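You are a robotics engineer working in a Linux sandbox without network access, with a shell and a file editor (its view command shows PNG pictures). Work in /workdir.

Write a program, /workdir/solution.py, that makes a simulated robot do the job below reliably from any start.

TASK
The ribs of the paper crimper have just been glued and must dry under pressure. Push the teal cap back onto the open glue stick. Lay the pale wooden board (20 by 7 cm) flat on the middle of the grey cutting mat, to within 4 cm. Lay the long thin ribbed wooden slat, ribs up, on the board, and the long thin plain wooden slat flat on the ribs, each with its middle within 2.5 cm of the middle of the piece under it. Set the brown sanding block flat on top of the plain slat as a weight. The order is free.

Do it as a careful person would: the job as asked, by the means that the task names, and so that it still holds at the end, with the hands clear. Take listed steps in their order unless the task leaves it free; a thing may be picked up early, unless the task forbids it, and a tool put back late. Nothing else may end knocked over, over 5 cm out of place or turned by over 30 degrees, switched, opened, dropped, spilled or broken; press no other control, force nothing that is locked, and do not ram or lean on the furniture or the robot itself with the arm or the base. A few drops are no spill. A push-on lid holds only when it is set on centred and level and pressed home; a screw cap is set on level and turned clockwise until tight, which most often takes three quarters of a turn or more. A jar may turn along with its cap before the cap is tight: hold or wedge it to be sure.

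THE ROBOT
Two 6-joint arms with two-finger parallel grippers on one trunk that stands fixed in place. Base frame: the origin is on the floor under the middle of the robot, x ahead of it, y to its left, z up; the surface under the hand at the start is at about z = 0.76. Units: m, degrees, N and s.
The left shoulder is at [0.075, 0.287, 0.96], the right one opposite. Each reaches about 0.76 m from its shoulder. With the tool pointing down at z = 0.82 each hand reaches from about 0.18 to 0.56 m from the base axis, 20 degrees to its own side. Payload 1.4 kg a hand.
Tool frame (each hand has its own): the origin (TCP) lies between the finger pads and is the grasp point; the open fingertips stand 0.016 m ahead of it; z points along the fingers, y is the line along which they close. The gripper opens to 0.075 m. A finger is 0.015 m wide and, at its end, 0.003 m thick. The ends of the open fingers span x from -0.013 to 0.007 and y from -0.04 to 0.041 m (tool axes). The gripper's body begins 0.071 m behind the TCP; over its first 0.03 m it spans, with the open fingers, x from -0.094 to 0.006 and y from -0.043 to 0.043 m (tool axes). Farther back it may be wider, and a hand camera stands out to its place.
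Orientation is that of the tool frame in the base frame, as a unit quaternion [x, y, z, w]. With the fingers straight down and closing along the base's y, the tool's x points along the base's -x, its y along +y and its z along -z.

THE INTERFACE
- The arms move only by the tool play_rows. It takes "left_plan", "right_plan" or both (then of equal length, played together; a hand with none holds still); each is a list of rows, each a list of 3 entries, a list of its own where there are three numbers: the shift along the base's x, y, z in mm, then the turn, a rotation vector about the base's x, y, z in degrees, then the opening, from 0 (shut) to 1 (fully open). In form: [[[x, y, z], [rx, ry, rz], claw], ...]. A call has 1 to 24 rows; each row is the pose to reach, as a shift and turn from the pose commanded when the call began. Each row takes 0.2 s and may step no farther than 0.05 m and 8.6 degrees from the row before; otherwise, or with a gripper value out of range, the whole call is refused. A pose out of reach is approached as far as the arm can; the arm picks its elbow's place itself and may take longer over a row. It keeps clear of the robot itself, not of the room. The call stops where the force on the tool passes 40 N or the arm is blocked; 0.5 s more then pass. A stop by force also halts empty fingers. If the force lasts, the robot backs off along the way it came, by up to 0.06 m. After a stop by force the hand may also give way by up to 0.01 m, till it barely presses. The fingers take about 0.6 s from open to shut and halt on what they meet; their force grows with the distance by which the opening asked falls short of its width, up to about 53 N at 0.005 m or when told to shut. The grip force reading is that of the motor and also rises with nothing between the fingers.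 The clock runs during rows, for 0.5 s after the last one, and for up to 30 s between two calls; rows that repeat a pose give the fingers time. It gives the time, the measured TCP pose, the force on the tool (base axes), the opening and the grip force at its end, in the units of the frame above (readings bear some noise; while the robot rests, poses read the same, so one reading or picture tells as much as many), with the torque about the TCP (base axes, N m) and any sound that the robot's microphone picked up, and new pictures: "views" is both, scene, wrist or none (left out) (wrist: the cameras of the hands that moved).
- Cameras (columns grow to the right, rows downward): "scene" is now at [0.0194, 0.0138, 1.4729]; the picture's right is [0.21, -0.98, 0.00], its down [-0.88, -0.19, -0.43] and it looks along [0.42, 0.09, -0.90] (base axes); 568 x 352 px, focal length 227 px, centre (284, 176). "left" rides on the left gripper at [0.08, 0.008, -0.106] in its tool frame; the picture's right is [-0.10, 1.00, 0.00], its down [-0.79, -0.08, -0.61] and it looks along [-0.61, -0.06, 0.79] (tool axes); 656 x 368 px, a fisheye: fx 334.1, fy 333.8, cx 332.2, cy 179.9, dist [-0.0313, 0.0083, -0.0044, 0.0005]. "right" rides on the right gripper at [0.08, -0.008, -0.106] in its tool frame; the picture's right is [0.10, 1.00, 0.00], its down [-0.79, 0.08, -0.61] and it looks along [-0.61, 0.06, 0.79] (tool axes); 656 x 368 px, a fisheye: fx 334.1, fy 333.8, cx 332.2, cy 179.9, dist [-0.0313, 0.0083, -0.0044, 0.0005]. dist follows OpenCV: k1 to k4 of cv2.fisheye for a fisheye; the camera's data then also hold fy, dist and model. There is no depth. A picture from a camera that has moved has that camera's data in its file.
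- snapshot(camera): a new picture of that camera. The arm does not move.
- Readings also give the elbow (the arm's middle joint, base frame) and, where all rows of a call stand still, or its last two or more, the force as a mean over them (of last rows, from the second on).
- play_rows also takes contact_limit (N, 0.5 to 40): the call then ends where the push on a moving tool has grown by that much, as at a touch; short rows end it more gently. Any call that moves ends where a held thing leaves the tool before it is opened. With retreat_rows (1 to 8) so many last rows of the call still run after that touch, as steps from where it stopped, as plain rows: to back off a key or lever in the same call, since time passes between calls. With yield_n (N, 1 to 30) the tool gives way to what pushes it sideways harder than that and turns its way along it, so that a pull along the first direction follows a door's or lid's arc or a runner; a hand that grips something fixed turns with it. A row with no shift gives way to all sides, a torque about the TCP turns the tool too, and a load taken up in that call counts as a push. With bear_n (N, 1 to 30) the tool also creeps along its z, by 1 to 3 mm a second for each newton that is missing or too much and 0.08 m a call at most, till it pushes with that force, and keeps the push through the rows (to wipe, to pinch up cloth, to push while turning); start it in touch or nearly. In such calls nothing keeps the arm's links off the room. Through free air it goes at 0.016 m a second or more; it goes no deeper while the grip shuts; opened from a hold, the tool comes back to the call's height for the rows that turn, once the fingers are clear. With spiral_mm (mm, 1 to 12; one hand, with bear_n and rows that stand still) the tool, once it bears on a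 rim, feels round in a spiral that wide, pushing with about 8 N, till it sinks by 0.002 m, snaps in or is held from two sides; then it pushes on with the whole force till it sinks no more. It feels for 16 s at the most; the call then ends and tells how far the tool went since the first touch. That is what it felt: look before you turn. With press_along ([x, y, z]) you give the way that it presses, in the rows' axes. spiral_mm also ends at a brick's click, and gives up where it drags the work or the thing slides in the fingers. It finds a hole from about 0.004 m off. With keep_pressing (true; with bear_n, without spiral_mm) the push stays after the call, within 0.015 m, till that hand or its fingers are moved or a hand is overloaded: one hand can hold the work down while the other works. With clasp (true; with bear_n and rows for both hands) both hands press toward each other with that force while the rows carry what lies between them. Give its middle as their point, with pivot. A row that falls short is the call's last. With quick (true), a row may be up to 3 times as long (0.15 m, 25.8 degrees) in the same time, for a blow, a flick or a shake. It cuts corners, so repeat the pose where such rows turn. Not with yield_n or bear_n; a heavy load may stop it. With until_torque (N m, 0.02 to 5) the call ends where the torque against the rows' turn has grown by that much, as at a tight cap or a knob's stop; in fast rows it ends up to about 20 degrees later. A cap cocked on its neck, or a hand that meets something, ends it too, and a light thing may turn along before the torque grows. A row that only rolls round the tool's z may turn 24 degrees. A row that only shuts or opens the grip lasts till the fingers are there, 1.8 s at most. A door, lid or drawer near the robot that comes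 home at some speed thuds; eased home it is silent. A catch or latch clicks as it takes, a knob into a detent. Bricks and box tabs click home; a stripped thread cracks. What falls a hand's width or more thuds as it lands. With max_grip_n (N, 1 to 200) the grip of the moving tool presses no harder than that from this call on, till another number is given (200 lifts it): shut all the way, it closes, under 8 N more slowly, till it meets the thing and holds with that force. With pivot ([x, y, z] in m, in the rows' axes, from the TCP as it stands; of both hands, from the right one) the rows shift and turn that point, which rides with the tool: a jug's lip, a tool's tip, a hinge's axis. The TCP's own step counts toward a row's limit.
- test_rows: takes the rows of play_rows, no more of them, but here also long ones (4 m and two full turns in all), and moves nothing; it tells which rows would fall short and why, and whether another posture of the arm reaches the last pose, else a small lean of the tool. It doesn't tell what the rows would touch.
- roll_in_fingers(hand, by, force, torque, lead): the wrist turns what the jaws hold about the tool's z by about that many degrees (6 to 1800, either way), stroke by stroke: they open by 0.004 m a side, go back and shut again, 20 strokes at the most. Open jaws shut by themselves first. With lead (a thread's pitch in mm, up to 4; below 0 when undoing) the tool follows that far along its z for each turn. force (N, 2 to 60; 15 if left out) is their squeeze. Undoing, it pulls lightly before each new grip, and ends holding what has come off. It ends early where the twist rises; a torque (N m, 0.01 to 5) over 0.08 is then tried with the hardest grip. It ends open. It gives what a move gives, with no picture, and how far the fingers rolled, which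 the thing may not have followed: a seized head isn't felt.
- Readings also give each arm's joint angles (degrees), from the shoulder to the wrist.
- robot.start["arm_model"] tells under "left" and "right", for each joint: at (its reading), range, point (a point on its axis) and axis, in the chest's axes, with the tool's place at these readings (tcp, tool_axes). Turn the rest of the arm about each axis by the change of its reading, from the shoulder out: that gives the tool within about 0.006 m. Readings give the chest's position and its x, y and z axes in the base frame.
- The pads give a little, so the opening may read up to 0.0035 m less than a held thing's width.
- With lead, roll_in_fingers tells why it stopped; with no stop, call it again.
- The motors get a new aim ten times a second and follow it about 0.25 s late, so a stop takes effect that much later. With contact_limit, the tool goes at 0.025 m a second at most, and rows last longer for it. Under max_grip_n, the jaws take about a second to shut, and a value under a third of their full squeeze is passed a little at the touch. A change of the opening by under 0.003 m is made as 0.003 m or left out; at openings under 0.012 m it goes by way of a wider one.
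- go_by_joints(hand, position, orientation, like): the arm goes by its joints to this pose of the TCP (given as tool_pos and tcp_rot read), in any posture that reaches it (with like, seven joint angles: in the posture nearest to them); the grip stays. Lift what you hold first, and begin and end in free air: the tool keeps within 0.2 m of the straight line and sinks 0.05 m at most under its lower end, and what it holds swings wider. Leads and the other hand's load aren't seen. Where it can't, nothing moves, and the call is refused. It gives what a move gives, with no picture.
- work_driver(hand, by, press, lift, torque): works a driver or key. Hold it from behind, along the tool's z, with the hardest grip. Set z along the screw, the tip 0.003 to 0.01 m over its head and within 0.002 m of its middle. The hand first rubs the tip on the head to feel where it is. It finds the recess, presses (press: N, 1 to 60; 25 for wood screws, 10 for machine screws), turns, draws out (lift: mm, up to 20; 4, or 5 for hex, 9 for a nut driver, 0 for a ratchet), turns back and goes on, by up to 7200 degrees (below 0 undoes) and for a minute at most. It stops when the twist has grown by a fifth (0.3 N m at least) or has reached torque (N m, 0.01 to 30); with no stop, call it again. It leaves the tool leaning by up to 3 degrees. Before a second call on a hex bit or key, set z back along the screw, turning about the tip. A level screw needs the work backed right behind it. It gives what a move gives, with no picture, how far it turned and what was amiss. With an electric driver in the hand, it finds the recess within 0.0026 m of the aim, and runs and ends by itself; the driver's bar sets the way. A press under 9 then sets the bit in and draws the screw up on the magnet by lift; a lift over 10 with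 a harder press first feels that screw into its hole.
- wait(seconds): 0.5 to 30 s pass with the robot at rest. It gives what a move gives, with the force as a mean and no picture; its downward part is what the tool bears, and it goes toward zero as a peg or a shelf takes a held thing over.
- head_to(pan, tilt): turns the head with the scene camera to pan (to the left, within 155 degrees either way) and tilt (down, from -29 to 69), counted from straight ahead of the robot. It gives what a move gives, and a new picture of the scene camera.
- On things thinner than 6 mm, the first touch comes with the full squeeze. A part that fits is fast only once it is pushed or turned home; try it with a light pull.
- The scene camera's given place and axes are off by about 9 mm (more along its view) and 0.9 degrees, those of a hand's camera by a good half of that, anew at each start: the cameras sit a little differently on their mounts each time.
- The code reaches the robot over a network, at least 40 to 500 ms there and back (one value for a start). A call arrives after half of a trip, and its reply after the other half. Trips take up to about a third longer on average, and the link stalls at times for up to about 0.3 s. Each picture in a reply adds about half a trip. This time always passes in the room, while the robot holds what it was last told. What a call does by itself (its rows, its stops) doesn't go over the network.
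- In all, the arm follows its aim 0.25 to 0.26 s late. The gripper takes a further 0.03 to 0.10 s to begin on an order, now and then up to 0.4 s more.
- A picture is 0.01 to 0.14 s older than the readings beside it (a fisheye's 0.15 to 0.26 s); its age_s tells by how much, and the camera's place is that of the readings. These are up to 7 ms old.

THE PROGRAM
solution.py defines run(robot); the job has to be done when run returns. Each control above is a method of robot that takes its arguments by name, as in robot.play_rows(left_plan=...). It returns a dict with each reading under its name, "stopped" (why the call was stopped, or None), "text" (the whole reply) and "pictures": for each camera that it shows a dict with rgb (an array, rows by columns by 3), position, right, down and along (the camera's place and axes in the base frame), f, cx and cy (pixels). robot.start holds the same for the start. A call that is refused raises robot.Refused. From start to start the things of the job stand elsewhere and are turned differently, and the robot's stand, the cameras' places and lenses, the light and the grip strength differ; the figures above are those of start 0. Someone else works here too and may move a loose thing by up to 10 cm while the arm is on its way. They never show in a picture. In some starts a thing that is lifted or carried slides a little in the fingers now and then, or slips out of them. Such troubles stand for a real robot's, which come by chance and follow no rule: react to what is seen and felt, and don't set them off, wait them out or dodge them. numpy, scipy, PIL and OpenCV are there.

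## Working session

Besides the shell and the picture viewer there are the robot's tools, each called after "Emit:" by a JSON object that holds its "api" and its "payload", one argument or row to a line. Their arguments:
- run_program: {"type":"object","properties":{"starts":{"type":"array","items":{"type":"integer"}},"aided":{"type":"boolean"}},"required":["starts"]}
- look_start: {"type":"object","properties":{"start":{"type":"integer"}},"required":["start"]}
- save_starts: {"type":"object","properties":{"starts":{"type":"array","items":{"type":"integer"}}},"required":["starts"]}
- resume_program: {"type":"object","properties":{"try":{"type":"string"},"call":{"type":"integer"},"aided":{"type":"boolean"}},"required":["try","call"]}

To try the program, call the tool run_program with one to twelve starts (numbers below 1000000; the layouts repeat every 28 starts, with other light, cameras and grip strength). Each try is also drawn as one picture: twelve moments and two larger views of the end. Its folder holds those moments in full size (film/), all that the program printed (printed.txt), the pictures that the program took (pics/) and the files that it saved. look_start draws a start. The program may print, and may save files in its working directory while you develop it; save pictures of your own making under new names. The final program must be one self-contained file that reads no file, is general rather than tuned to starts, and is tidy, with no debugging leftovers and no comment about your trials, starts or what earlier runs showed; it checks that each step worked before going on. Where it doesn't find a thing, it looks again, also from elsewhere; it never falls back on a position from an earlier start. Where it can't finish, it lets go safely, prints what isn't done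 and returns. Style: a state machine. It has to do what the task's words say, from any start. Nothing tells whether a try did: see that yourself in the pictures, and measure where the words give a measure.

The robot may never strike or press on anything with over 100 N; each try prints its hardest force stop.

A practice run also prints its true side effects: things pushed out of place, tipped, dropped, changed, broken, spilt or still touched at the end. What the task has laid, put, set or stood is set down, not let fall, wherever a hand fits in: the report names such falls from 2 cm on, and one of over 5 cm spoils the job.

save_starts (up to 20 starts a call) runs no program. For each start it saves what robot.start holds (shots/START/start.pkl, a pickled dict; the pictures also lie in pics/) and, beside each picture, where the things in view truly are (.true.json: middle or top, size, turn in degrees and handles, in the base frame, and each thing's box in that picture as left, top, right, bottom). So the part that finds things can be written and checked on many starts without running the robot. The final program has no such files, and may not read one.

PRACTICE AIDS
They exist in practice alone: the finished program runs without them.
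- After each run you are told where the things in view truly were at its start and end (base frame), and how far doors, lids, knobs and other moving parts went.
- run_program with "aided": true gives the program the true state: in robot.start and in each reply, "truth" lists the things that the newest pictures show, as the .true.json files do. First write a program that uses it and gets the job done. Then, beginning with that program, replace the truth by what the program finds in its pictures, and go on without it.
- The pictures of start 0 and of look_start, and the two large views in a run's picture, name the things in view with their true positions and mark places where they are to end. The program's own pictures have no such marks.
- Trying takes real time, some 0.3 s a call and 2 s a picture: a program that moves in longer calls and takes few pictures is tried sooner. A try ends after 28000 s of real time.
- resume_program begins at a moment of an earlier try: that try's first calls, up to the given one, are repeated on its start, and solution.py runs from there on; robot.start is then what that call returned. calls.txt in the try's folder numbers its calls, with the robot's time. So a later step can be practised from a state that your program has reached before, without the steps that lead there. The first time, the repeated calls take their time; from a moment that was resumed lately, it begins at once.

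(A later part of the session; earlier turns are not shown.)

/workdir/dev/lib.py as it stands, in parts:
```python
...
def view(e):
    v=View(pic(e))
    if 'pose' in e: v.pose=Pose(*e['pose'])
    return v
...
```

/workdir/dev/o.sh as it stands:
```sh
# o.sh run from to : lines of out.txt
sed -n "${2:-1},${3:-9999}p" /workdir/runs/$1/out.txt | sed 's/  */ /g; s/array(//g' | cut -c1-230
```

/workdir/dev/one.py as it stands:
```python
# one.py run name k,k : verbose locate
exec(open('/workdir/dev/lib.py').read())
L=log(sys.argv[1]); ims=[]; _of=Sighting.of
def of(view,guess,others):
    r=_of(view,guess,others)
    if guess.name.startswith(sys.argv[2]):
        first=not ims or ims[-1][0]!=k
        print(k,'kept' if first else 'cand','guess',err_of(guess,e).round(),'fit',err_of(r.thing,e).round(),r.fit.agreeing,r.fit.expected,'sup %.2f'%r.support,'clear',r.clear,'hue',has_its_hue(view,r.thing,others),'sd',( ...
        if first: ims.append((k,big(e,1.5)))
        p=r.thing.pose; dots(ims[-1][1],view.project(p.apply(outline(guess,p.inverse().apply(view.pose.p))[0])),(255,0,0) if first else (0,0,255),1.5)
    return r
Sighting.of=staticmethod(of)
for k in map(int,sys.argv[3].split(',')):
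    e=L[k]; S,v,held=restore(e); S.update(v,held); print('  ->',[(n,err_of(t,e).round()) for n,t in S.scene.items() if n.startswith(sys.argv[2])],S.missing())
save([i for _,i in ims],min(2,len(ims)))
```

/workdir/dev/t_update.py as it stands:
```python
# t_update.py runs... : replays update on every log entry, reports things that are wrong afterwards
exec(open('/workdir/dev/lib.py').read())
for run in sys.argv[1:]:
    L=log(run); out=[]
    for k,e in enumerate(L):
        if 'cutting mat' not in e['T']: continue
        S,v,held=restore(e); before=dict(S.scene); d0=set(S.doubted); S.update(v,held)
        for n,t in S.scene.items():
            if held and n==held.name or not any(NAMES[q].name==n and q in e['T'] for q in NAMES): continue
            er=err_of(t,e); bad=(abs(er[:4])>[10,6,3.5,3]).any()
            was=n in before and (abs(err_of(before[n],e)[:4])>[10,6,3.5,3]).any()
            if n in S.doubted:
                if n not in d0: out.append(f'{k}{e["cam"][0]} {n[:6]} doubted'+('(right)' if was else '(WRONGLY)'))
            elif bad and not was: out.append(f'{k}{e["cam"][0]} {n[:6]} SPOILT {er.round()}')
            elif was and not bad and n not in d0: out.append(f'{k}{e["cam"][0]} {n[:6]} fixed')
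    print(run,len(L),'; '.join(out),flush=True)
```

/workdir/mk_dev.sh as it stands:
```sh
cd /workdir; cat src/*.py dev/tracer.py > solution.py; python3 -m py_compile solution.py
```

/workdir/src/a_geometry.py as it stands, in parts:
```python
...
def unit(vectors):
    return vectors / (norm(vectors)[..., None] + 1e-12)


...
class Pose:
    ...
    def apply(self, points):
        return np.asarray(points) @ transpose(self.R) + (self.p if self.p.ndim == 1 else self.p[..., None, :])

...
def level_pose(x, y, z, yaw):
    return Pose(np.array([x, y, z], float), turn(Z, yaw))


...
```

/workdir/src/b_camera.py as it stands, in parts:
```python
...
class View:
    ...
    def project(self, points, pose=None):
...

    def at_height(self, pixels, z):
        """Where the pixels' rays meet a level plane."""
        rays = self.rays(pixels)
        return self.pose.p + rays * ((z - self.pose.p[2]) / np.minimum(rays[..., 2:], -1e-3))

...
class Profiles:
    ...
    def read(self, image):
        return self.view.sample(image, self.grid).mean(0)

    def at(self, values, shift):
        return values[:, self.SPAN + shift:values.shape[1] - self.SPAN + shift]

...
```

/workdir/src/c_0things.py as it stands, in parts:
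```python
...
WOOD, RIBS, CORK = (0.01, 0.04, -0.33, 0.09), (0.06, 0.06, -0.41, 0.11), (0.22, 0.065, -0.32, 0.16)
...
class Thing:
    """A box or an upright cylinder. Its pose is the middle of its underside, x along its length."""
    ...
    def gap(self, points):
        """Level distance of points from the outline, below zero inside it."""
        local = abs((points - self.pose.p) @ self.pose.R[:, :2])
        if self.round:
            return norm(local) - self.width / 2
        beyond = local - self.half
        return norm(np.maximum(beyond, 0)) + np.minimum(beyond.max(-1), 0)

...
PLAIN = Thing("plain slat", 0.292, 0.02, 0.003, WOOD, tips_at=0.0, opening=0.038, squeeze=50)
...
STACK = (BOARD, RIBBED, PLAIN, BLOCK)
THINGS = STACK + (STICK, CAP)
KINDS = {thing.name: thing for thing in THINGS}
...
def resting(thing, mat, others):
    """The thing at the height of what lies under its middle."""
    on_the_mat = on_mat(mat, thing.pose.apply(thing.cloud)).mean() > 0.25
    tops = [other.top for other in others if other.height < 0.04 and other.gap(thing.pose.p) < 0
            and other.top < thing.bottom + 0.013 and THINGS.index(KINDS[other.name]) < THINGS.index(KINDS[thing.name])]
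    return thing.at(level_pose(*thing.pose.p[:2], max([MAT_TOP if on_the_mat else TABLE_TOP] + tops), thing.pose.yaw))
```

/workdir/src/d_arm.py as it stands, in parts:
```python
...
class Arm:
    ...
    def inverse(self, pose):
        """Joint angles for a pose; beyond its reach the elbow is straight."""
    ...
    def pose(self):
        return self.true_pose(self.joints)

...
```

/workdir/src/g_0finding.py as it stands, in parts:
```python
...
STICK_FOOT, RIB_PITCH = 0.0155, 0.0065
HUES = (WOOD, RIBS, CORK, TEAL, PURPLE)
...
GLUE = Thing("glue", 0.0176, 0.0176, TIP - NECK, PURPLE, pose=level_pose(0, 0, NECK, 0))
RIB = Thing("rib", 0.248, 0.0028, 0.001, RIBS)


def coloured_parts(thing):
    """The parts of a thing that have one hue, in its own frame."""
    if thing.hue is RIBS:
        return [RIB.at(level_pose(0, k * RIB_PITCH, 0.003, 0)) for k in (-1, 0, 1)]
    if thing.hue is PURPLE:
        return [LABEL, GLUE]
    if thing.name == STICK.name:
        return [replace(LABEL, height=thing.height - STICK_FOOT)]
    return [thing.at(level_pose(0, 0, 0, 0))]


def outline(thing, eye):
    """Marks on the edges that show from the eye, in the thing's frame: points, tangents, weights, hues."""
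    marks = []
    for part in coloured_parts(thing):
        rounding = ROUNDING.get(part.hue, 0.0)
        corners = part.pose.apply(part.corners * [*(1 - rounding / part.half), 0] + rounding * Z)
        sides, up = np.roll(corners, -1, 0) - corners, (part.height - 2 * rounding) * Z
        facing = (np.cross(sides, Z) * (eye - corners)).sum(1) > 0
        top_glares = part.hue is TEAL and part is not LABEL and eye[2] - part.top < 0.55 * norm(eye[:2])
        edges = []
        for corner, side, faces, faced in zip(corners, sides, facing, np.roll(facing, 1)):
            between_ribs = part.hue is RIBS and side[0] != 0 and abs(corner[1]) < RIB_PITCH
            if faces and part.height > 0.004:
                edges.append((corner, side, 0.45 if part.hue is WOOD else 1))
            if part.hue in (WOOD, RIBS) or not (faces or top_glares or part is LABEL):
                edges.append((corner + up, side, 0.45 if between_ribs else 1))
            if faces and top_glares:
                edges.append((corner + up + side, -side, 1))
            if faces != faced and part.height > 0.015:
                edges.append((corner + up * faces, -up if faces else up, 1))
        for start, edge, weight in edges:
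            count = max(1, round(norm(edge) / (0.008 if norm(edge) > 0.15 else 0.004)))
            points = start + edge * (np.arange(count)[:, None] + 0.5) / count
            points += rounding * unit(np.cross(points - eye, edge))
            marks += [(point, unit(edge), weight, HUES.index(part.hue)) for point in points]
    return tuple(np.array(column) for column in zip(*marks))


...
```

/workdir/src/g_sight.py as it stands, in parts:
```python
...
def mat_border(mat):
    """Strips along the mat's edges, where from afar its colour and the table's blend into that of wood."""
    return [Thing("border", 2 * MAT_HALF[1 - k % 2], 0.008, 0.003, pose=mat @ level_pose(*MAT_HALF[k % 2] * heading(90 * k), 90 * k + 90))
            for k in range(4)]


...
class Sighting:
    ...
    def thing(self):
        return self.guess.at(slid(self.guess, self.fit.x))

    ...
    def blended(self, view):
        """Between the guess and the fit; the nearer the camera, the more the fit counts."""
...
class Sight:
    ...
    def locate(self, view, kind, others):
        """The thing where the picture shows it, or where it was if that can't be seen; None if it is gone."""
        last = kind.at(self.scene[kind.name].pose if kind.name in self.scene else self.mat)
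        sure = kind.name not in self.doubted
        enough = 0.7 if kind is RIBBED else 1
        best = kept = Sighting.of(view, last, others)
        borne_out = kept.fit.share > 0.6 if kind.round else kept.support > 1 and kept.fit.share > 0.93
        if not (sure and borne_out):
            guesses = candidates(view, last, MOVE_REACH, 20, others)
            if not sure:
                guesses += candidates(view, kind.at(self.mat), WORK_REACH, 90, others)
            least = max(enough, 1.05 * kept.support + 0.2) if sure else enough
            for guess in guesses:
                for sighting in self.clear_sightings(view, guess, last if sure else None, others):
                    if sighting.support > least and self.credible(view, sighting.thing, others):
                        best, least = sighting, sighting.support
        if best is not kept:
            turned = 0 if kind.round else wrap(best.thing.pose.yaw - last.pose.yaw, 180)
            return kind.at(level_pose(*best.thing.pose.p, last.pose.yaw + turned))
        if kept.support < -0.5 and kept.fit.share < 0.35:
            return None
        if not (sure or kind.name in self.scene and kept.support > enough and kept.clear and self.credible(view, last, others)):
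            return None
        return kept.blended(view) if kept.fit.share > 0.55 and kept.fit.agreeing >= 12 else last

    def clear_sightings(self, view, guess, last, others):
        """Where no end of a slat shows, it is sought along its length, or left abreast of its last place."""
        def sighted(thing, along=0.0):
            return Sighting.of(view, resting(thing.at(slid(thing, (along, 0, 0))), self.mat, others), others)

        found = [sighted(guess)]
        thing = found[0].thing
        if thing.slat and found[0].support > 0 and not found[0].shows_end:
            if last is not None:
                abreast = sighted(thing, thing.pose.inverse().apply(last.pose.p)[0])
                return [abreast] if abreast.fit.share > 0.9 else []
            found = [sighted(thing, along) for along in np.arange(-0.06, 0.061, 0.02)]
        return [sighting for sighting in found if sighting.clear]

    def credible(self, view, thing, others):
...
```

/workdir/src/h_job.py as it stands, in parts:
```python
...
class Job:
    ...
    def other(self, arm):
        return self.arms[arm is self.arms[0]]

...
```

```bash
cd /workdir && python3 - <<'E'
def sub(p,a,b):
    s=open(p).read(); assert s.count(a)==1,(p,a,s.count(a)); open(p,'w').write(s.replace(a,b))
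sub('src/c_0things.py','''    tops = [other.top for other in others if other.height < 0.04 and other.gap(thing.pose.p) < 0
            and other.top < thing.bottom + 0.013 and THINGS.index(KINDS[other.name]) < THINGS.index(KINDS[thing.name])]
''','''    lower = [piece.name for piece in STACK[:list(KINDS).index(thing.name)]]
    tops = [other.top for other in others if other.name in lower and other.gap(thing.pose.p) < 0 and other.top < thing.bottom + 0.013]
''')
sub('src/g_sight.py',"0.008, 0.003, pose=mat","0.008, 0.005, pose=mat")
E
python3 dev/one.py 021_start55 "plain slat" 0,1,32,33 | cut -c1-150 | grep -v 'sup -\|sup 0.[0-5]'; python3 dev/one.py 021_start61 "ribbed slat" 23,24,25 | cut -c1-150
```

```text
0 cand guess [38. -0. -1.  0.  0.] fit [38. -0. -1.  0.  0.] 59 74 sup 1.54 clear False hue True sd [1000.     2.6]
0 cand guess [78.  0. -1.  0.  0.] fit [78.  0. -1.  0.  0.] 52 82 sup 0.77 clear False hue True sd [1000.     1.2]
0 cand guess [58. -0. -1.  0.  0.] fit [58. -0. -1.  0.  0.] 57 82 sup 1.12 clear False hue True sd [1000.     0.8]
0 cand guess [38. -0. -1.  0.  0.] fit [38. -0. -1.  0.  0.] 59 74 sup 1.54 clear False hue True sd [1000.     0.7]
0 cand guess [18. -0. -1.  0.  0.] fit [ 3. -0. -1.  0.  0.] 65 66 sup 2.24 clear True hue True sd [3.8 0.6]
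0 cand guess [-2. -0. -1.  0.  0.] fit [-0. -0. -1.  0.  0.] 65 65 sup 2.28 clear True hue True sd [2.8 0.7]
0 cand guess [-22.  -0.  -1.   0.   0.] fit [-18.  -0.  -1.   0.   0.] 59 64 sup 1.89 clear False hue True sd [16.7  0.7]
0 cand guess [  47. -603.   -1.    0.    0.] fit [  47. -603.   -1.   -0.    0.] 82 82 sup 2.88 clear True hue False sd [2.3 1.1]
0 cand guess [ 239. -270.   -1.  -88.    0.] fit [ 235. -271.   -1.  -89.    0.] 49 59 sup 1.37 clear False hue True sd [6.  1.7]
0 cand guess [ 234. -231.    1.  -89.    0.] fit [ 233. -231.    1.  -89.    0.] 52 77 sup 0.95 clear False hue True sd [999.9  15.6]
0 cand guess [ 235. -251.    1.  -89.    0.] fit [ 231. -251.    1.  -90.    0.] 49 70 sup 0.98 clear False hue True sd [1000.     5.5]
0 cand guess [ 235. -271.    1.  -89.    0.] fit [ 231. -271.    1.  -90.    0.] 59 72 sup 1.61 clear False hue True sd [999.9  16.5]
0 cand guess [ 235. -291.    1.  -89.    0.] fit [ 230. -291.    1.  -90.    0.] 54 74 sup 1.19 clear False hue True sd [1000.     8.6]
0 cand guess [ 236. -311.    1.  -89.    0.] fit [ 234. -309.    1.  -90.    0.] 65 76 sup 1.89 clear False hue True sd [5.6 1.7]
0 cand guess [ 236. -331.    1.  -89.    0.] fit [ 231. -329.    1.  -89.    0.] 49 76 sup 0.77 clear False hue True sd [6.8 1.6]
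  -> [('plain slat', array([-0., -0., -1.,  0.,  0.]))] []
1 cand guess [38. -0. -1.  0.  0.] fit [38. -0. -1.  0.  0.] 58 75 sup 1.44 clear False hue True sd [1000.     2.6]
1 cand guess [78. -0. -1.  0.  0.] fit [78. -0. -1.  0.  0.] 52 82 sup 0.77 clear False hue True sd [1000.     0.8]
1 cand guess [58. -0. -1.  0.  0.] fit [58. -0. -1.  0.  0.] 57 82 sup 1.12 clear False hue True sd [1000.     0.8]
1 cand guess [38. -0. -1.  0.  0.] fit [38. -0. -1.  0.  0.] 58 75 sup 1.44 clear False hue True sd [1000.     0.6]
1 cand guess [18. -0. -1.  0.  0.] fit [ 3. -1. -1.  0.  0.] 64 66 sup 2.17 clear True hue True sd [3.3 0.6]
1 cand guess [-2. -1. -1.  0.  0.] fit [ 0. -1. -1.  0.  0.] 65 66 sup 2.24 clear True hue True sd [2.6 0.6]
1 cand guess [-22.  -1.  -1.   0.   0.] fit [-11.  -1.  -1.   0.   0.] 58 65 sup 1.79 clear False hue True sd [7.7 0.6]
1 cand guess [  47. -603.    4.    0.    0.] fit [  45. -599.    4.   -0.    0.] 81 82 sup 2.81 clear True hue False sd [2.5 1.1]
  -> [('plain slat', array([ 0., -1., -1.,  0.,  0.]))] []
32 kept guess [ 237. -271.   -1.  -89.    0.] fit [ 233. -271.   -1.  -90.    0.] 55 65 sup 1.58 clear False hue True sd [6.  1.6]
32 cand guess [32. -0. -1.  3.  0.] fit [32. -0. -1.  1.  0.] 59 73 sup 1.58 clear False hue True sd [999.2  39.6]
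32 cand guess [72.  0. -1.  1.  0.] fit [72.  0. -1.  0.  0.] 54 82 sup 0.91 clear False hue True sd [1000.     4.5]
32 cand guess [52.  0. -1.  1.  0.] fit [52. -0. -1.  0.  0.] 58 79 sup 1.30 clear False hue True sd [1000.     4.4]
32 cand guess [32. -0. -1.  1.  0.] fit [32. -0. -1.  0.  0.] 60 73 sup 1.65 clear False hue True sd [1000.     4.6]
32 cand guess [12. -0. -1.  1.  0.] fit [ 1. -0. -1.  0.  0.] 64 65 sup 2.21 clear True hue True sd [3.2 0.7]
32 cand guess [-8. -0. -1.  1.  0.] fit [-1. -0. -1.  0.  0.] 65 65 sup 2.28 clear True hue True sd [2.9 0.7]
32 cand guess [-28.  -1.  -1.   1.   0.] fit [-28.  -0.  -1.   0.   0.] 57 62 sup 1.82 clear False hue True sd [1000.     4.7]
32 cand guess [ 239. -270.   -1.  -88.    0.] fit [ 235. -270.   -1.  -89.    0.] 48 60 sup 1.26 clear False hue True sd [6.  1.7]
32 cand guess [ 234. -230.    1.  -89.    0.] fit [ 232. -230.    1.  -89.    0.] 45 69 sup 0.74 clear False hue True sd [1000.     4.1]
32 cand guess [ 235. -250.    1.  -89.    0.] fit [ 230. -252.    1.  -89.    0.] 54 77 sup 1.09 clear False hue True sd [11.   1.5]
32 cand guess [ 235. -270.    1.  -89.    0.] fit [ 231. -270.    1.  -90.    0.] 56 66 sup 1.61 clear False hue True sd [6.  1.6]
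32 cand guess [ 235. -290.    1.  -89.    0.] fit [ 230. -292.    1.  -89.    0.] 52 72 sup 1.12 clear False hue True sd [9.3 1.6]
32 cand guess [ 236. -310.    1.  -89.    0.] fit [ 231. -311.    1.  -89.    0.] 52 72 sup 1.12 clear False hue True sd [6.3 1.6]
32 cand guess [ 236. -330.    1.  -89.    0.] fit [ 234. -330.    1.  -89.    0.] 60 76 sup 1.54 clear False hue True sd [999.6  28.9]
  -> [('plain slat', array([-1., -0., -1.,  0.,  0.]))] []
33 kept guess [ 237. -271.   -1.  -89.    0.] fit [ 234. -270.   -1.  -90.    0.] 48 61 sup 1.23 clear False hue True sd [5.5 1.6]
33 cand guess [20. -0. -1.  3.  0.] fit [ 4. -0. -1.  0.  0.] 66 66 sup 2.31 clear False hue True sd [4.1 0.6]
33 cand guess [64. -0. -1.  0.  0.] fit [64. -0. -1.  0.  0.] 56 82 sup 1.05 clear False hue True sd [1000.     3.1]
33 cand guess [44. -0. -1.  0.  0.] fit [44. -0. -1.  0.  0.] 58 77 sup 1.37 clear False hue True sd [1000.     3.6]
33 cand guess [24. -0. -1.  0.  0.] fit [24. -0. -1.  0.  0.] 59 66 sup 1.82 clear False hue True sd [1000.     4.1]
33 cand guess [ 4. -0. -1.  0.  0.] fit [-0. -0. -1.  0.  0.] 64 65 sup 2.21 clear True hue True sd [2.6 0.6]
33 cand guess [-16.  -1.  -1.   0.   0.] fit [-3. -0. -1.  0.  0.] 64 65 sup 2.21 clear True hue True sd [3.  0.6]
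33 cand guess [-36.  -1.  -1.   0.   0.] fit [-36.  -1.  -1.   0.   0.] 51 57 sup 1.58 clear False hue True sd [1000.     4.2]
33 cand guess [-56.  -1.  -1.   0.   0.] fit [-56.  -1.  -1.   0.   0.] 47 52 sup 1.47 clear False hue True sd [1000.     4.4]
33 cand guess [ -64. -456.   -1.    3.    0.] fit [ -64. -454.   -1.    2.    0.] 49 69 sup 1.02 clear False hue True sd [999.5  32. ]
33 cand guess [  -4. -451.    1.    2.    0.] fit [  -4. -452.    1.    2.    0.] 66 74 sup 2.03 clear False hue True sd [999.7  24.9]
33 cand guess [ -24. -452.    1.    2.    0.] fit [ -24. -452.    1.    2.    0.] 64 74 sup 1.89 clear False hue True sd [999.6  29.2]
33 cand guess [ -44. -453.    1.    2.    0.] fit [ -44. -453.    1.    2.    0.] 56 69 sup 1.51 clear False hue True sd [999.8  19.4]
33 cand guess [ -64. -454.    1.    2.    0.] fit [ -64. -450.    1.    1.    0.] 54 69 sup 1.37 clear False hue True sd [999.6  27.9]
33 cand guess [ -84. -455.    1.    2.    0.] fit [ -83. -454.    1.    3.    0.] 41 60 sup 0.77 clear False hue True sd [7.3 2.3]
  -> [('plain slat', array([-0., -0., -1.,  0.,  0.]))] []
23 kept guess [-92.  29.   0.   0.   0.] fit [-92.  13.   0.  -0.   0.] 13 52 sup -0.91 clear False hue False sd [938.2   5.2]
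23 cand guess [-29.   3.   0.  -0.   0.] fit [-23.  -0.   0.   0.   0.] 29 37 sup 0.74 clear True hue True sd [1.  0.2]
23 cand guess [-26. -48.   0.  -9.   0.] fit [-26. -48.   0.  -9.   0.] 0 37 sup -1.30 clear False hue False sd [1000. 1000.]
  -> [('ribbed slat', array([-23.,  -0.,   0.,   0.,   0.]))] []
24 kept guess [-23.  -0.   0.   0.   0.] fit [-23.  -1.   0.  -0.   0.] 51 57 sup 1.58 clear True hue True sd [0.9 0.2]
24 cand guess [-2. -0.  0. -0.  0.] fit [-0. -1.  0. -0.  0.] 50 51 sup 1.72 clear True hue True sd [1.  0.3]
24 cand guess [97. 18.  0. 11.  0.] fit [97. 17.  0. 11.  0.] 7 27 sup -0.46 clear False hue True sd [999.8  21.2]
24 cand guess [106. -21.   0. -12.   0.] fit [106. -19.   0. -12.   0.] 8 25 sup -0.32 clear False hue True sd [999.5  10. ]
24 cand guess [ 19. -93.   0.  11.   0.] fit [  20. -108.    0.   12.    0.] 15 39 sup -0.32 clear False hue False sd [2.  0.8]
  -> [('ribbed slat', array([-23.,  -0.,   0.,  -0.,   0.]))] []
25 kept guess [-23.  -0.   0.  -0.   0.] fit [-23.  -0.   0.  -0.   0.] 43 51 sup 1.23 clear True hue True sd [0.8 0.1]
25 cand guess [-2.  3.  0. -0.  0.] fit [-0. -0.  0. -0.  0.] 45 45 sup 1.58 clear True hue True sd [0.6 0.2]
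25 cand guess [-101.  -15.    0.    8.    0.] fit [-95.  -0.   0.   0.   0.] 39 50 sup 0.98 clear True hue True sd [3.9 0.6]
25 cand guess [ 94. -19.   0. -12.   0.] fit [ 94. -18.   0. -11.   0.] 5 22 sup -0.42 clear False hue True sd [999.7   8.8]
  -> [('ribbed slat', array([-0., -0.,  0., -0.,  0.]))] []
```

View /tmp/m.png

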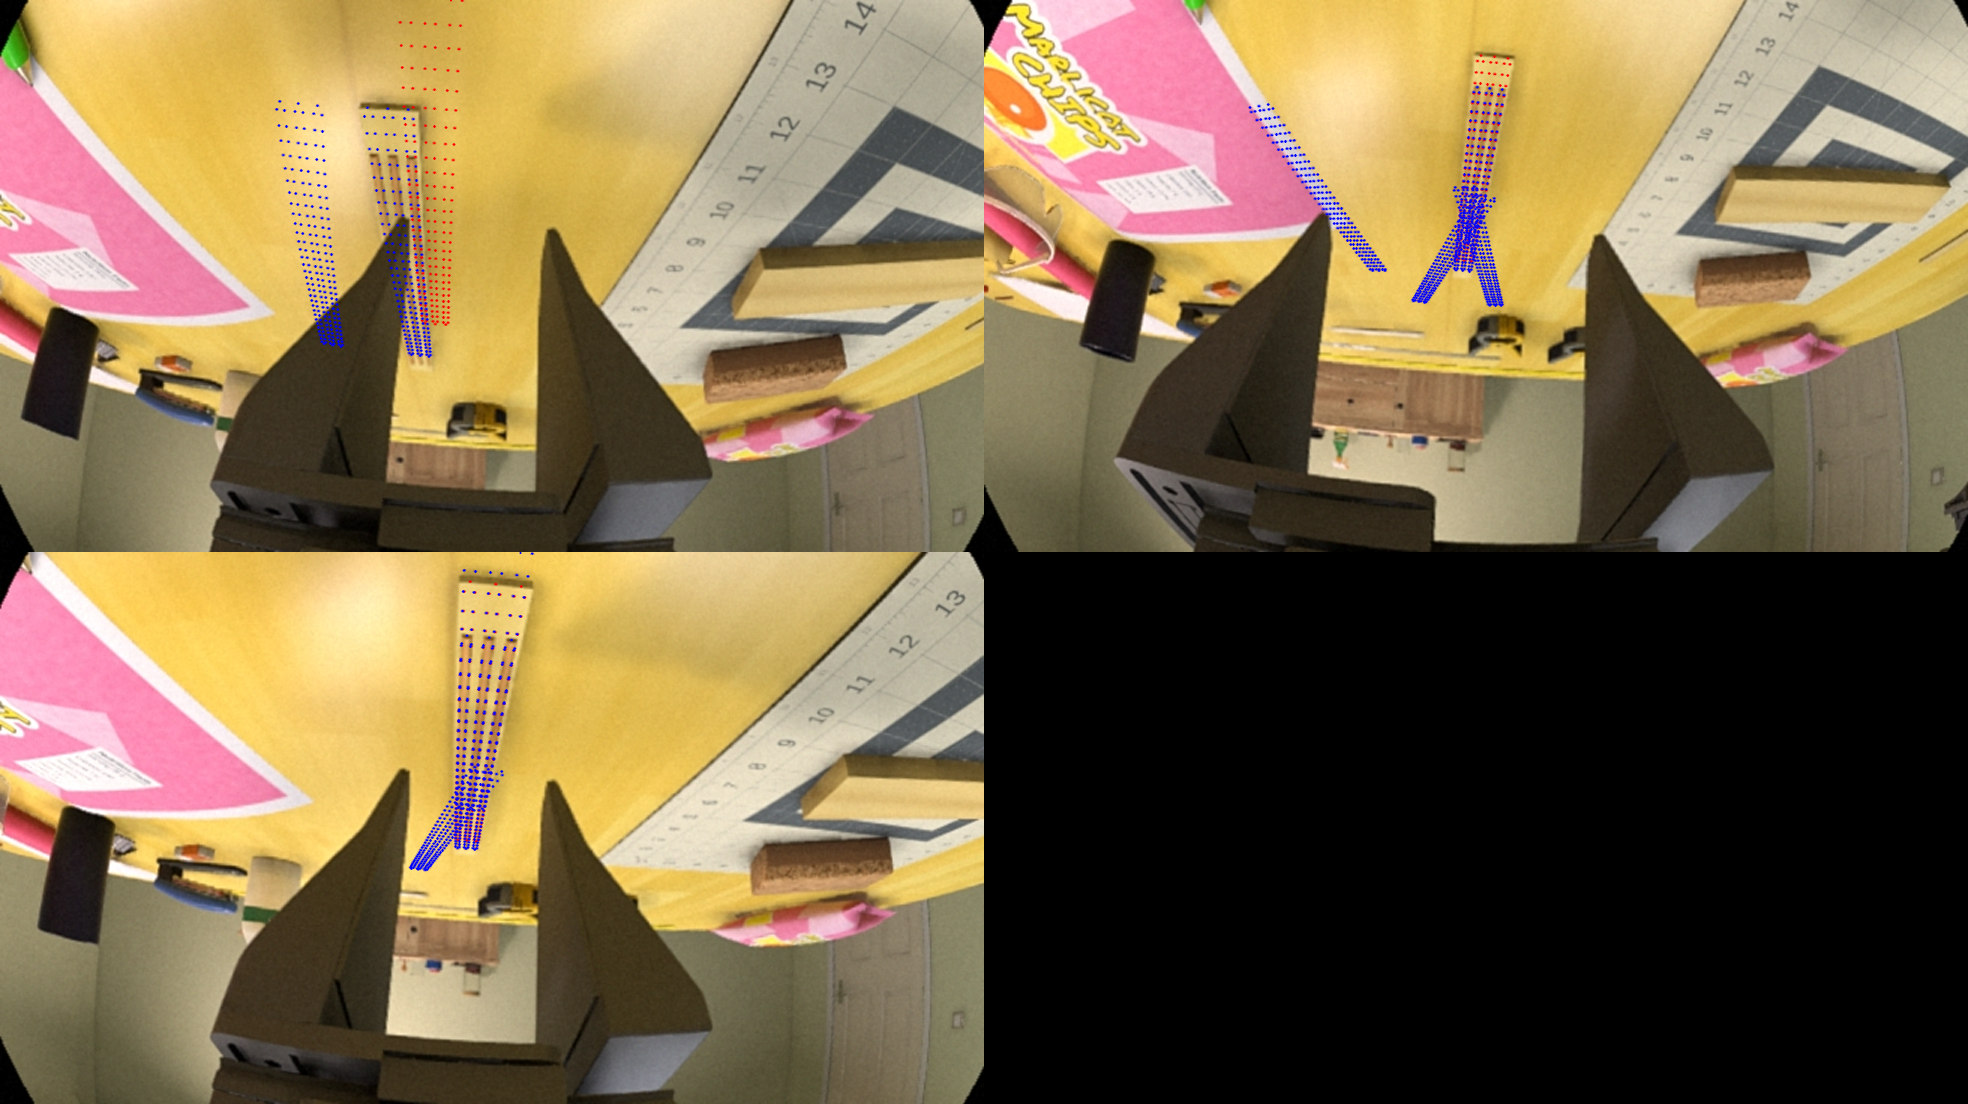

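```bash
cd /workdir && python3 - <<'E'
def sub(p,a,b):
    s=open(p).read(); assert s.count(a)==1,(p,a,s.count(a)); open(p,'w').write(s.replace(a,b))
sub('src/g_sight.py',"0.008, 0.005, pose=mat","0.022, 0.005, pose=mat")
p='src/g_0finding.py'
sub(p,'''        return [RIB.at(level_pose(0, k * RIB_PITCH, 0.003, 0)) for k in (-1, 0, 1)]
''','''        return [RIB_BED, *(RIB.at(level_pose(0, k * RIB_PITCH, RIB_BED.height, 0)) for k in (-1, 0, 1))]
''')
sub(p,'''RIB = Thing("rib", 0.248, 0.0028, 0.001, RIBS)
''','''RIB = Thing("rib", 0.248, 0.0028, 0.001, RIBS)
RIB_BED = PLAIN.at(level_pose(0, 0, 0, 0))
''')
sub(p,'''            marks += [(point, unit(edge), weight, HUES.index(part.hue)) for point in points]
''','''            marks += [(point, unit(edge), weight, HUES.index(part.hue)) for point in points
                      if part is not RIB_BED or abs(point[0]) > RIB.length / 2]
''')
E
python3 dev/one.py 021_start55 "plain slat" 0,1,32,33 | cut -c1-150 | grep -v 'sup -\|sup 0.[0-5]\| -\?[01]. -1. *0. *0.\]'; python3 dev/one.py 021_start61 "ribbed slat" 23,24,25 | cut -c1-150; cat dev/t_held.py
export OMP_NUM_THREADS=1; (nohup python3 dev/t_update.py $(ls runs | grep '^021') > /tmp/upd1.txt 2>&1 &); (nohup python3 dev/t_update.py $(ls runs | grep '^020') > /tmp/upd2.txt 2>&1 &)
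```

```text
0 cand guess [-22.  -0.  -1.   0.   0.] fit [-18.  -0.  -1.   0.   0.] 59 64 sup 1.89 clear False hue True sd [16.7  0.7]
0 cand guess [  47. -603.   -1.    0.    0.] fit [  47. -603.   -1.   -0.    0.] 82 82 sup 2.88 clear True hue False sd [2.3 1.1]
  -> [('plain slat', array([-0., -0., -1.,  0.,  0.]))] []
1 cand guess [-22.  -1.  -1.   0.   0.] fit [-11.  -1.  -1.   0.   0.] 58 65 sup 1.79 clear False hue True sd [7.7 0.6]
1 cand guess [  47. -603.    4.    0.    0.] fit [  45. -599.    4.   -0.    0.] 81 82 sup 2.81 clear True hue False sd [2.5 1.1]
  -> [('plain slat', array([ 0., -1., -1.,  0.,  0.]))] []
32 cand guess [32. -0. -1.  3.  0.] fit [32. -0. -1.  1.  0.] 59 73 sup 1.58 clear False hue True sd [999.2  39.6]
32 cand guess [-28.  -1.  -1.   1.   0.] fit [-28.  -0.  -1.   0.   0.] 57 62 sup 1.82 clear False hue True sd [1000.     4.7]
  -> [('plain slat', array([-1., -0., -1.,  0.,  0.]))] []
33 cand guess [-36.  -1.  -1.   0.   0.] fit [-36.  -1.  -1.   0.   0.] 51 57 sup 1.58 clear False hue True sd [1000.     4.2]
33 cand guess [-56.  -1.  -1.   0.   0.] fit [-56.  -1.  -1.   0.   0.] 47 52 sup 1.47 clear False hue True sd [1000.     4.4]
  -> [('plain slat', array([-0., -0., -1.,  0.,  0.]))] []
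23 kept guess [-92.  29.   0.   0.   0.] fit [-93.  13.   0.  -0.   0.] 14 58 sup -1.05 clear False hue False sd [938.7   5.7]
23 cand guess [-29.   3.   0.  -0.   0.] fit [-23.  -0.   0.   0.   0.] 29 48 sup 0.35 clear False hue True sd [1.  0.2]
23 cand guess [-26. -48.   0.  -9.   0.] fit [-24. -41.   0. -11.   0.] 1 51 sup -1.72 clear False hue False sd [950.5  31.1]
  -> [('ribbed slat', array([-92.,  29.,   0.,   0.,   0.]))] ['ribbed slat']
24 kept guess [-23.  -0.   0.   0.   0.] fit [-23.  -1.   0.  -0.   0.] 51 68 sup 1.19 clear True hue True sd [0.9 0.2]
24 cand guess [-2. -0.  0. -0.  0.] fit [ 0. -1.  0. -0.  0.] 61 62 sup 2.10 clear True hue True sd [0.6 0.3]
24 cand guess [97. 18.  0. 11.  0.] fit [97. 17.  0. 10.  0.] 7 40 sup -0.91 clear False hue True sd [999.1  42.7]
24 cand guess [106. -21.   0. -12.   0.] fit [106. -19.   0. -12.   0.] 10 36 sup -0.56 clear False hue True sd [999.4   9. ]
24 cand guess [ 19. -93.   0.  11.   0.] fit [  25. -106.    0.   12.    0.] 19 48 sup -0.35 clear False hue False sd [2.1 0.9]
  -> [('ribbed slat', array([ 0., -1.,  0., -0.,  0.]))] []
25 kept guess [-23.  -0.   0.  -0.   0.] fit [-23.  -0.   0.  -0.   0.] 43 54 sup 1.12 clear True hue True sd [0.8 0.1]
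25 cand guess [-2.  3.  0. -0.  0.] fit [ 0. -0.  0. -0.  0.] 55 56 sup 1.89 clear True hue True sd [0.3 0.2]
25 cand guess [-101.  -15.    0.    8.    0.] fit [-95.  -0.   0.   0.   0.] 42 56 sup 0.98 clear True hue True sd [3.9 0.6]
25 cand guess [ 94. -19.   0. -12.   0.] fit [ 94. -17.   0. -12.   0.] 6 33 sup -0.74 clear False hue True sd [999.3   3.9]
  -> [('ribbed slat', array([ 0., -0.,  0., -0.,  0.]))] []
exec(open('/workdir/dev/lib.py').read())
import os; V=os.environ.get('V'); n=0; E=[]; t0=time.time()
_ft=fit_thing; FITS=[]
def fit_thing(*a):
    f=_ft(*a); FITS.append(f); return f
for r in sys.argv[1:]:
  run=r.rstrip('/').split('/')[-1]; L=log(run)
  for k,e in enumerate(L):
    if not e['held'] or not e['T']: continue
    S,v,held=restore(e); tool=v.pose@Pose(*e['mount']).inverse(); g0=Pose(*e['held'][1:]); FITS.clear()
    if L[k-1]['held'] and not e.get('exact'): g0=g
    g=fit_held(v,held,tool,g0,[t for t in S.things() if t.name!=held.name])
    er=[err_of(held.at(tool@x.inverse()),e) for x in(g0,g)]; tl=[np.degrees(np.arccos(min(1,(tool@x.inverse()).R[2,2]))) for x in (g0,g)]
    E.append(np.r_[er[1][:3],tl[1]-er[1][4]])
    if (abs(er[0][:3])>3.5).any() or (abs(E[-1])>[3,2,3,3]).any(): print(run[4:],k,held.name[:6],er[0][:3].round(1),'%.0f'%tl[0],'->',er[1][:3].round(1),'%.0f'%tl[1],'true',er[1][4],' '.join(f'{f.agreeing}/{f.expected}+{f.bonus}' for f in FITS))
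print(len(E),np.percentile(abs(np.array(E)),[50,90,100],axis=0).round(1).tolist(),'%.0fs'%(time.time()-t0))
```

```bash
cd /workdir && pkill -f t_update.py; python3 - <<'E'
def sub(p,a,b):
    s=open(p).read(); assert s.count(a)==1,(p,a,s.count(a)); open(p,'w').write(s.replace(a,b))
sub('src/g_sight.py','''        found = [sighted(guess)]
        thing = found[0].thing
        if thing.slat and found[0].support > 0 and not found[0].shows_end:
            if last is not None:
                abreast = sighted(thing, thing.pose.inverse().apply(last.pose.p)[0])
                return [abreast] if abreast.fit.share > 0.9 else []
            found = [sighted(thing, along) for along in np.arange(-0.06, 0.061, 0.02)]
        return [sighting for sighting in found if sighting.clear]
''','''        first = sighted(guess)
        if not guess.slat or first.support <= 0 or (first.clear and first.fit.share > 0.93):
            return [first] if first.clear else []
        clear = [sighting for sighting in (sighted(first.thing, along) for along in np.arange(-0.06, 0.061, 0.02)) if sighting.clear]
        if clear or last is None:
            return clear
        abreast = sighted(first.thing, first.thing.pose.inverse().apply(last.pose.p)[0])
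        return [abreast] if abreast.fit.share > 0.9 else []
''')
sub('src/g_sight.py','"""Where no end of a slat shows, it is sought along its length, or left abreast of its last place."""','"""A slat\'s ends are sought along its length; if none shows, it is left abreast of its last place."""')
E
export OMP_NUM_THREADS=1; (nohup python3 dev/t_update.py $(ls runs | grep '^021') > /tmp/upd1.txt 2>&1 &); (nohup python3 dev/t_update.py $(ls runs | grep '^020') > /tmp/upd2.txt 2>&1 &) ; sleep 560; cat /tmp/upd1.txt /tmp/upd2.txt | cut -c1-400
```

```text
021_start41 61 29r ribbed fixed
021_start50 49 
021_start51 56 18r board fixed
021_start52 54 27r board fixed; 27r ribbed fixed
021_start53 58 
021_start54 51 
021_start55 90 16r ribbed SPOILT [2. 7. 0. 3. 0.]; 31l plain  doubted(right); 35l plain  doubted(right); 37l plain  doubted(right); 39l plain  doubted(right); 41l plain  doubted(right); 43l plain  doubted(right); 45l plain  doubted(right); 47l plain  doubted(right); 49l plain  doubted(right); 51l plain  doubted(right); 53l plain  doubted(right); 55l plain  doubted(right); 57l plain  doubted(right)
021_start61 56 2l glue s doubted(WRONGLY); 2l cap SPOILT [18.  5.  0.  0.  0.]; 2l sandin doubted(WRONGLY); 2l board SPOILT [12.  6.  0. -1.  0.]; 13r ribbed SPOILT [22.  2.  0.  0.  0.]; 23r ribbed fixed; 24r ribbed fixed; 25r ribbed fixed
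021_start65 50 
021_start69 65 
020_start34 49 
020_start38 48 
020_start39 49 31l ribbed SPOILT [-19.   0.   0.   0.   0.]
020_start41 110 58l ribbed doubted(right); 63l plain  fixed; 99l ribbed fixed; 100l ribbed fixed; 109s ribbed fixed
020_start42 54 
020_start43 51 14r board fixed
020_start44 56 
020_start45 51 
020_start46 67 12l ribbed SPOILT [20.  2.  0. -1.  0.]; 29r board fixed
020_start47 64 35r board fixed; 35r ribbed fixed
020_start48 48 
```

```bash
cd /workdir && sh dev/o.sh 021_start61 1 7;  (python3 dev/one.py 020_start39 "ribbed slat" 31; cp /tmp/m.png /tmp/m1.png; python3 dev/one.py 021_start61 "ribbed slat" 13;  cp /tmp/m.png /tmp/m2.png; python3 dev/one.py 020_start46 "ribbed slat" 12; cp /tmp/m.png /tmp/m3.png; python3 dev/one.py 021_start61 "cap" 2 )| cut -c1-150 | grep -v 'cand.*sup -'; python3 -c "
import cv2,numpy as np
i=[cv2.imread(f'/tmp/{n}.png') for n in ('m1','m2','m3','m')]
cv2.imwrite('/tmp/m.png',cv2.resize(np.vstack([np.hstack(i[:2]),np.hstack(i[2:])]),None,fx=.8,fy=.8,interpolation=cv2.INTER_AREA))"
```

```text
 look 0 s surve 
 look 1 r searc 472/481 j26.8 
 look 2 l uncalibrated 472/481 j26.8
 look 3 l searc 503/503 j15.1 
== cap right tilt 25 lean 0 off -0 cost 0.8 [ 0.282 -0.073 0.762] -46 -> [ 0.331 -0.044 0.832] -45 21s t=49 call 14
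 look 4 r appro 331/337 j4.3 *cap[0.6 0.2 0. 0. 0. ] 
 look 5 r appro 335/335 j1.7 *cap[0.5 0.1 0. 0. 0. ] 
31 kept guess [-0. -0.  0.  0.  0.] fit [0. 0. 0. 1. 0.] 56 69 sup 1.51 clear True hue True sd [1.6 0.3]
31 cand guess [-9. 15.  0. -6.  0.] fit [-19.   0.   0.   0.   0.] 62 65 sup 2.07 clear True hue True sd [1.7 0.3]
31 cand guess [-12.  -9.   0.   6.   0.] fit [-20.  -0.   0.   1.   0.] 56 65 sup 1.65 clear True hue True sd [1.6 0.3]
31 cand guess [-80.  -1.   0.   1.   0.] fit [-73.  -0.   0.   1.   0.] 45 52 sup 1.33 clear True hue True sd [3.9 0.3]
31 cand guess [-60.  -1.   0.   1.   0.] fit [-48.  -0.   0.   1.   0.] 51 57 sup 1.58 clear True hue True sd [2.7 0.3]
31 cand guess [-40.  -0.   0.   1.   0.] fit [-21.   0.   0.   1.   0.] 56 64 sup 1.68 clear True hue True sd [1.7 0.2]
31 cand guess [-20.  -0.   0.   1.   0.] fit [-20.   0.   0.   1.   0.] 56 65 sup 1.65 clear True hue True sd [1.6 0.2]
31 cand guess [0. 0. 0. 1. 0.] fit [0. 0. 0. 1. 0.] 56 69 sup 1.51 clear True hue True sd [1.7 0.3]
31 cand guess [20.  1.  0.  1.  0.] fit [23.  1.  0.  1.  0.] 54 77 sup 1.09 clear False hue True sd [3.1 0.3]
31 cand guess [40.  1.  0.  1.  0.] fit [41.  1.  0.  1.  0.] 54 83 sup 0.88 clear False hue False sd [4.  0.4]
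31 cand guess [-81.   2.   0.  11.   0.] fit [-81.  -2.   0.   2.   0.] 29 49 sup 0.32 clear False hue True sd [3.6 0.8]
31 cand guess [-141.   -4.  -12.    2.    0.] fit [-141.   -4.  -12.    2.    0.] 0 0 sup 0.00 clear False hue True sd [1000. 1000.]
31 cand guess [-121.   -3.  -12.    2.    0.] fit [-121.   -3.  -12.    2.    0.] 0 0 sup 0.00 clear False hue True sd [1000. 1000.]
31 cand guess [-101.   -3.    0.    2.    0.] fit [-99.  -1.   0.   1.   0.] 36 45 sup 0.95 clear True hue True sd [1.8 0.5]
31 cand guess [-81.  -2.   0.   2.   0.] fit [-82.  -1.   0.   1.   0.] 40 48 sup 1.12 clear True hue True sd [1.8 0.4]
31 cand guess [-61.  -1.   0.   2.   0.] fit [-60.  -0.   0.   1.   0.] 49 57 sup 1.44 clear False hue True sd [304.7   7.7]
31 cand guess [-41.  -0.   0.   2.   0.] fit [-21.   0.   0.   1.   0.] 55 64 sup 1.61 clear True hue True sd [1.8 0.2]
31 cand guess [-21.   0.   0.   2.   0.] fit [-20.   0.   0.   1.   0.] 55 65 sup 1.58 clear True hue True sd [1.6 0.2]
  -> [('ribbed slat', array([-19.,   0.,   0.,   0.,   0.]))] []
13 kept guess [ 2.  2.  0. -0.  0.] fit [ 1.  0.  0. -0.  0.] 63 90 sup 1.26 clear False hue True sd [0.9 0.6]
13 cand guess [-4.  2.  0. -0.  0.] fit [ 1.  0.  0. -0.  0.] 61 90 sup 1.12 clear False hue True sd [0.9 0.6]
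13 cand guess [-59.   0.   0.  -0.   0.] fit [-62.   1.   0.   1.   0.] 49 76 sup 0.77 clear False hue True sd [2.2 0.7]
13 cand guess [-19.   0.   0.  -0.   0.] fit [-20.  -0.   0.  -0.   0.] 47 90 sup 0.14 clear False hue True sd [1.8 0.6]
13 cand guess [ 1.  0.  0. -0.  0.] fit [ 1. -0.  0. -0.  0.] 61 90 sup 1.12 clear False hue True sd [0.9 0.6]
13 cand guess [21. -0.  0. -0.  0.] fit [22.  2.  0.  0.  0.] 75 90 sup 2.10 clear True hue True sd [0.9 0.7]
13 cand guess [41. -0.  0. -0.  0.] fit [41.  1.  0. -1.  0.] 58 87 sup 1.02 clear False hue True sd [666.9   1.8]
13 cand guess [61. -0.  0. -0.  0.] fit [59.  1.  0. -0.  0.] 56 80 sup 1.12 clear False hue True sd [1.9 0.9]
  -> [('ribbed slat', array([22.,  2.,  0.,  0.,  0.]))] []
12 kept guess [0. 3. 0. 0. 0.] fit [-6.  2.  0. -0.  0.] 54 76 sup 1.12 clear False hue True sd [1.7 0.7]
12 cand guess [18.  3.  0.  0.  0.] fit [20.  2.  0. -1.  0.] 52 70 sup 1.19 clear True hue True sd [1.3 0.7]
12 cand guess [80.  1.  0. -1.  0.] fit [72.  1.  0. -1.  0.] 41 56 sup 0.91 clear True hue True sd [2.7 1. ]
12 cand guess [60.  2.  0. -1.  0.] fit [54.  2.  0. -1.  0.] 42 60 sup 0.84 clear False hue True sd [2.4 0.9]
12 cand guess [40.  2.  0. -1.  0.] fit [38.  2.  0. -1.  0.] 47 65 sup 1.02 clear False hue True sd [2.4 0.8]
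12 cand guess [20.  2.  0. -1.  0.] fit [20.  2.  0. -1.  0.] 55 70 sup 1.40 clear True hue True sd [1.3 0.7]
12 cand guess [-0.  2.  0. -1.  0.] fit [-6.  2.  0. -1.  0.] 56 76 sup 1.26 clear True hue True sd [1.7 0.7]
12 cand guess [-20.   3.   0.  -1.   0.] fit [-28.   3.   0.  -0.   0.] 50 79 sup 0.74 clear False hue True sd [1.3 0.7]
12 cand guess [-40.   3.   0.  -1.   0.] fit [-28.   3.   0.  -0.   0.] 52 78 sup 0.91 clear False hue True sd [1.3 0.7]
  -> [('ribbed slat', array([20.,  2.,  0., -1.,  0.]))] []
2 kept guess [1. 0. 0. 0. 0.] fit [18.  5.  0.  0.  0.] 32 32 sup 2.56 clear True hue True sd [0.4 0.4]
  -> [('cap', array([18.,  5.,  0.,  0.,  0.]))] ['glue stick', 'sanding block']
```

View /tmp/m.png

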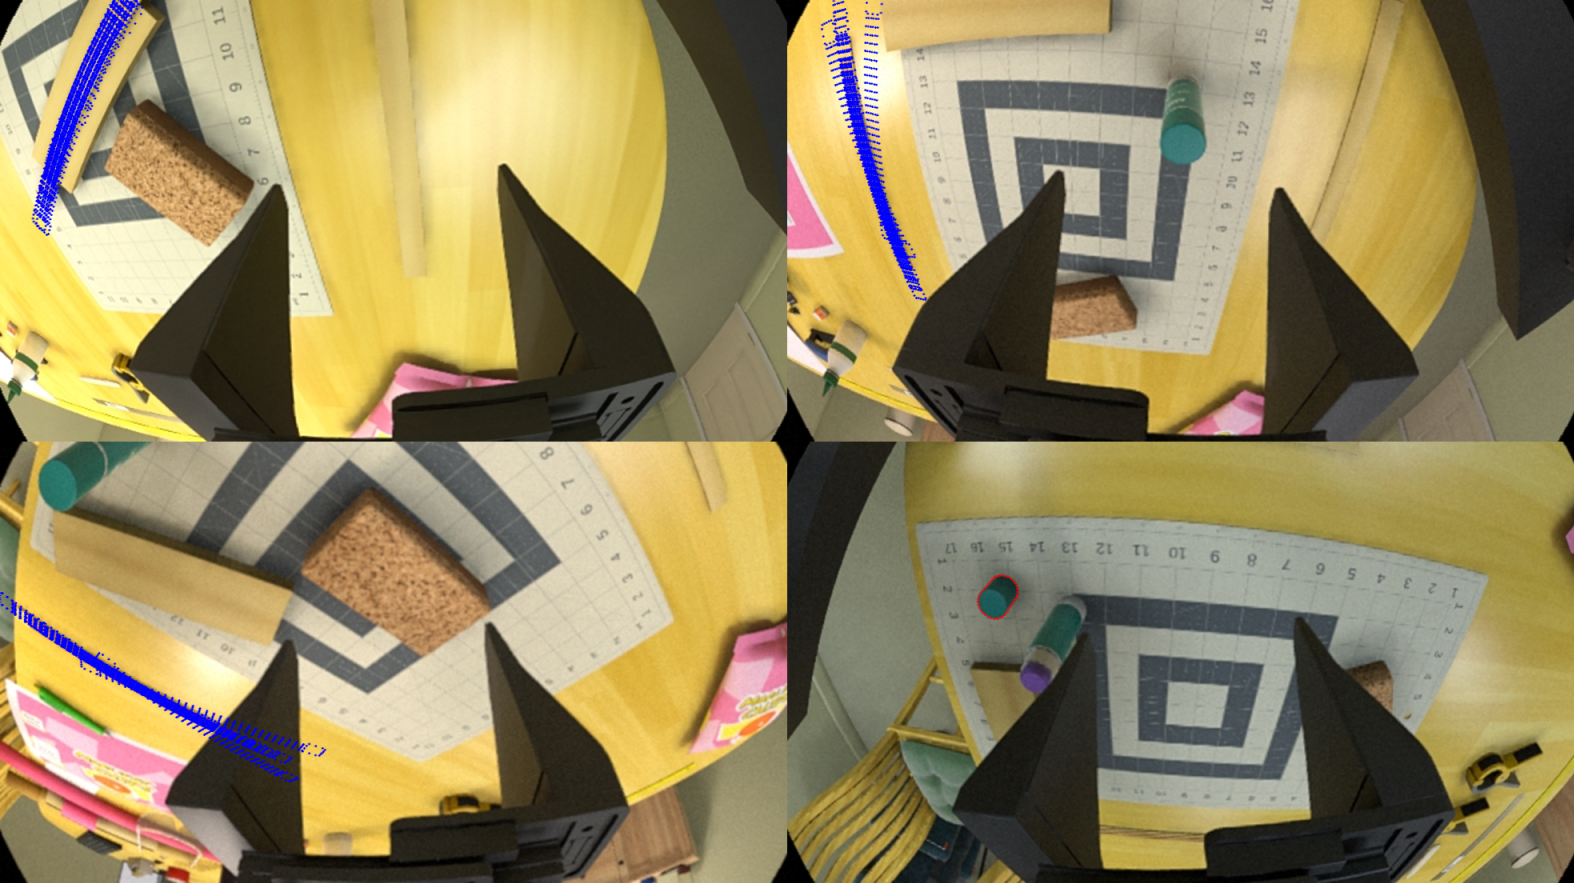

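```bash
cd /workdir && pkill -f t_update.py; python3 - <<'E'
def sub(p,a,b):
    s=open(p).read(); assert s.count(a)==1,(p,a,s.count(a)); open(p,'w').write(s.replace(a,b))
p='src/g_sight.py'
sub(p,'''        borne_out = kept.fit.share > 0.6 if kind.round else kept.support > 1 and kept.fit.share > 0.93
''','''        well_seen = view.faces(last.pose.p)
        borne_out = kept.support > 1 and kept.fit.share > 0.93 if well_seen and not kind.round else kept.fit.share > 0.6
''')
sub(p,"return kept.blended(view) if kept.fit.share > 0.55 and","return kept.blended(view) if well_seen and kept.fit.share > 0.55 and")
sub('src/b_camera.py','''    def at_height(self''','''    def faces(self, point):
        """Whether this is a hand's picture with the point well away from its sides."""
        return self.close and abs(self.project(point)[0] - self.centre[0]) < 0.5 * self.focal[0]

    def at_height(self''')
sub('dev/t_update.py',"        if 'cutting mat' not in e['T']: continue\n","        if 'cutting mat' not in e['T'] or f'look {k} {e[\"cam\"][0]} uncal' in open(f'/workdir/runs/{run}/out.txt').read(): continue\n")
E
sh mk_dev.sh; export OMP_NUM_THREADS=1; (nohup python3 dev/t_update.py $(ls runs | grep '^021\|^020') > /tmp/upd1.txt 2>&1 &)
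```

```text
(no output)
```

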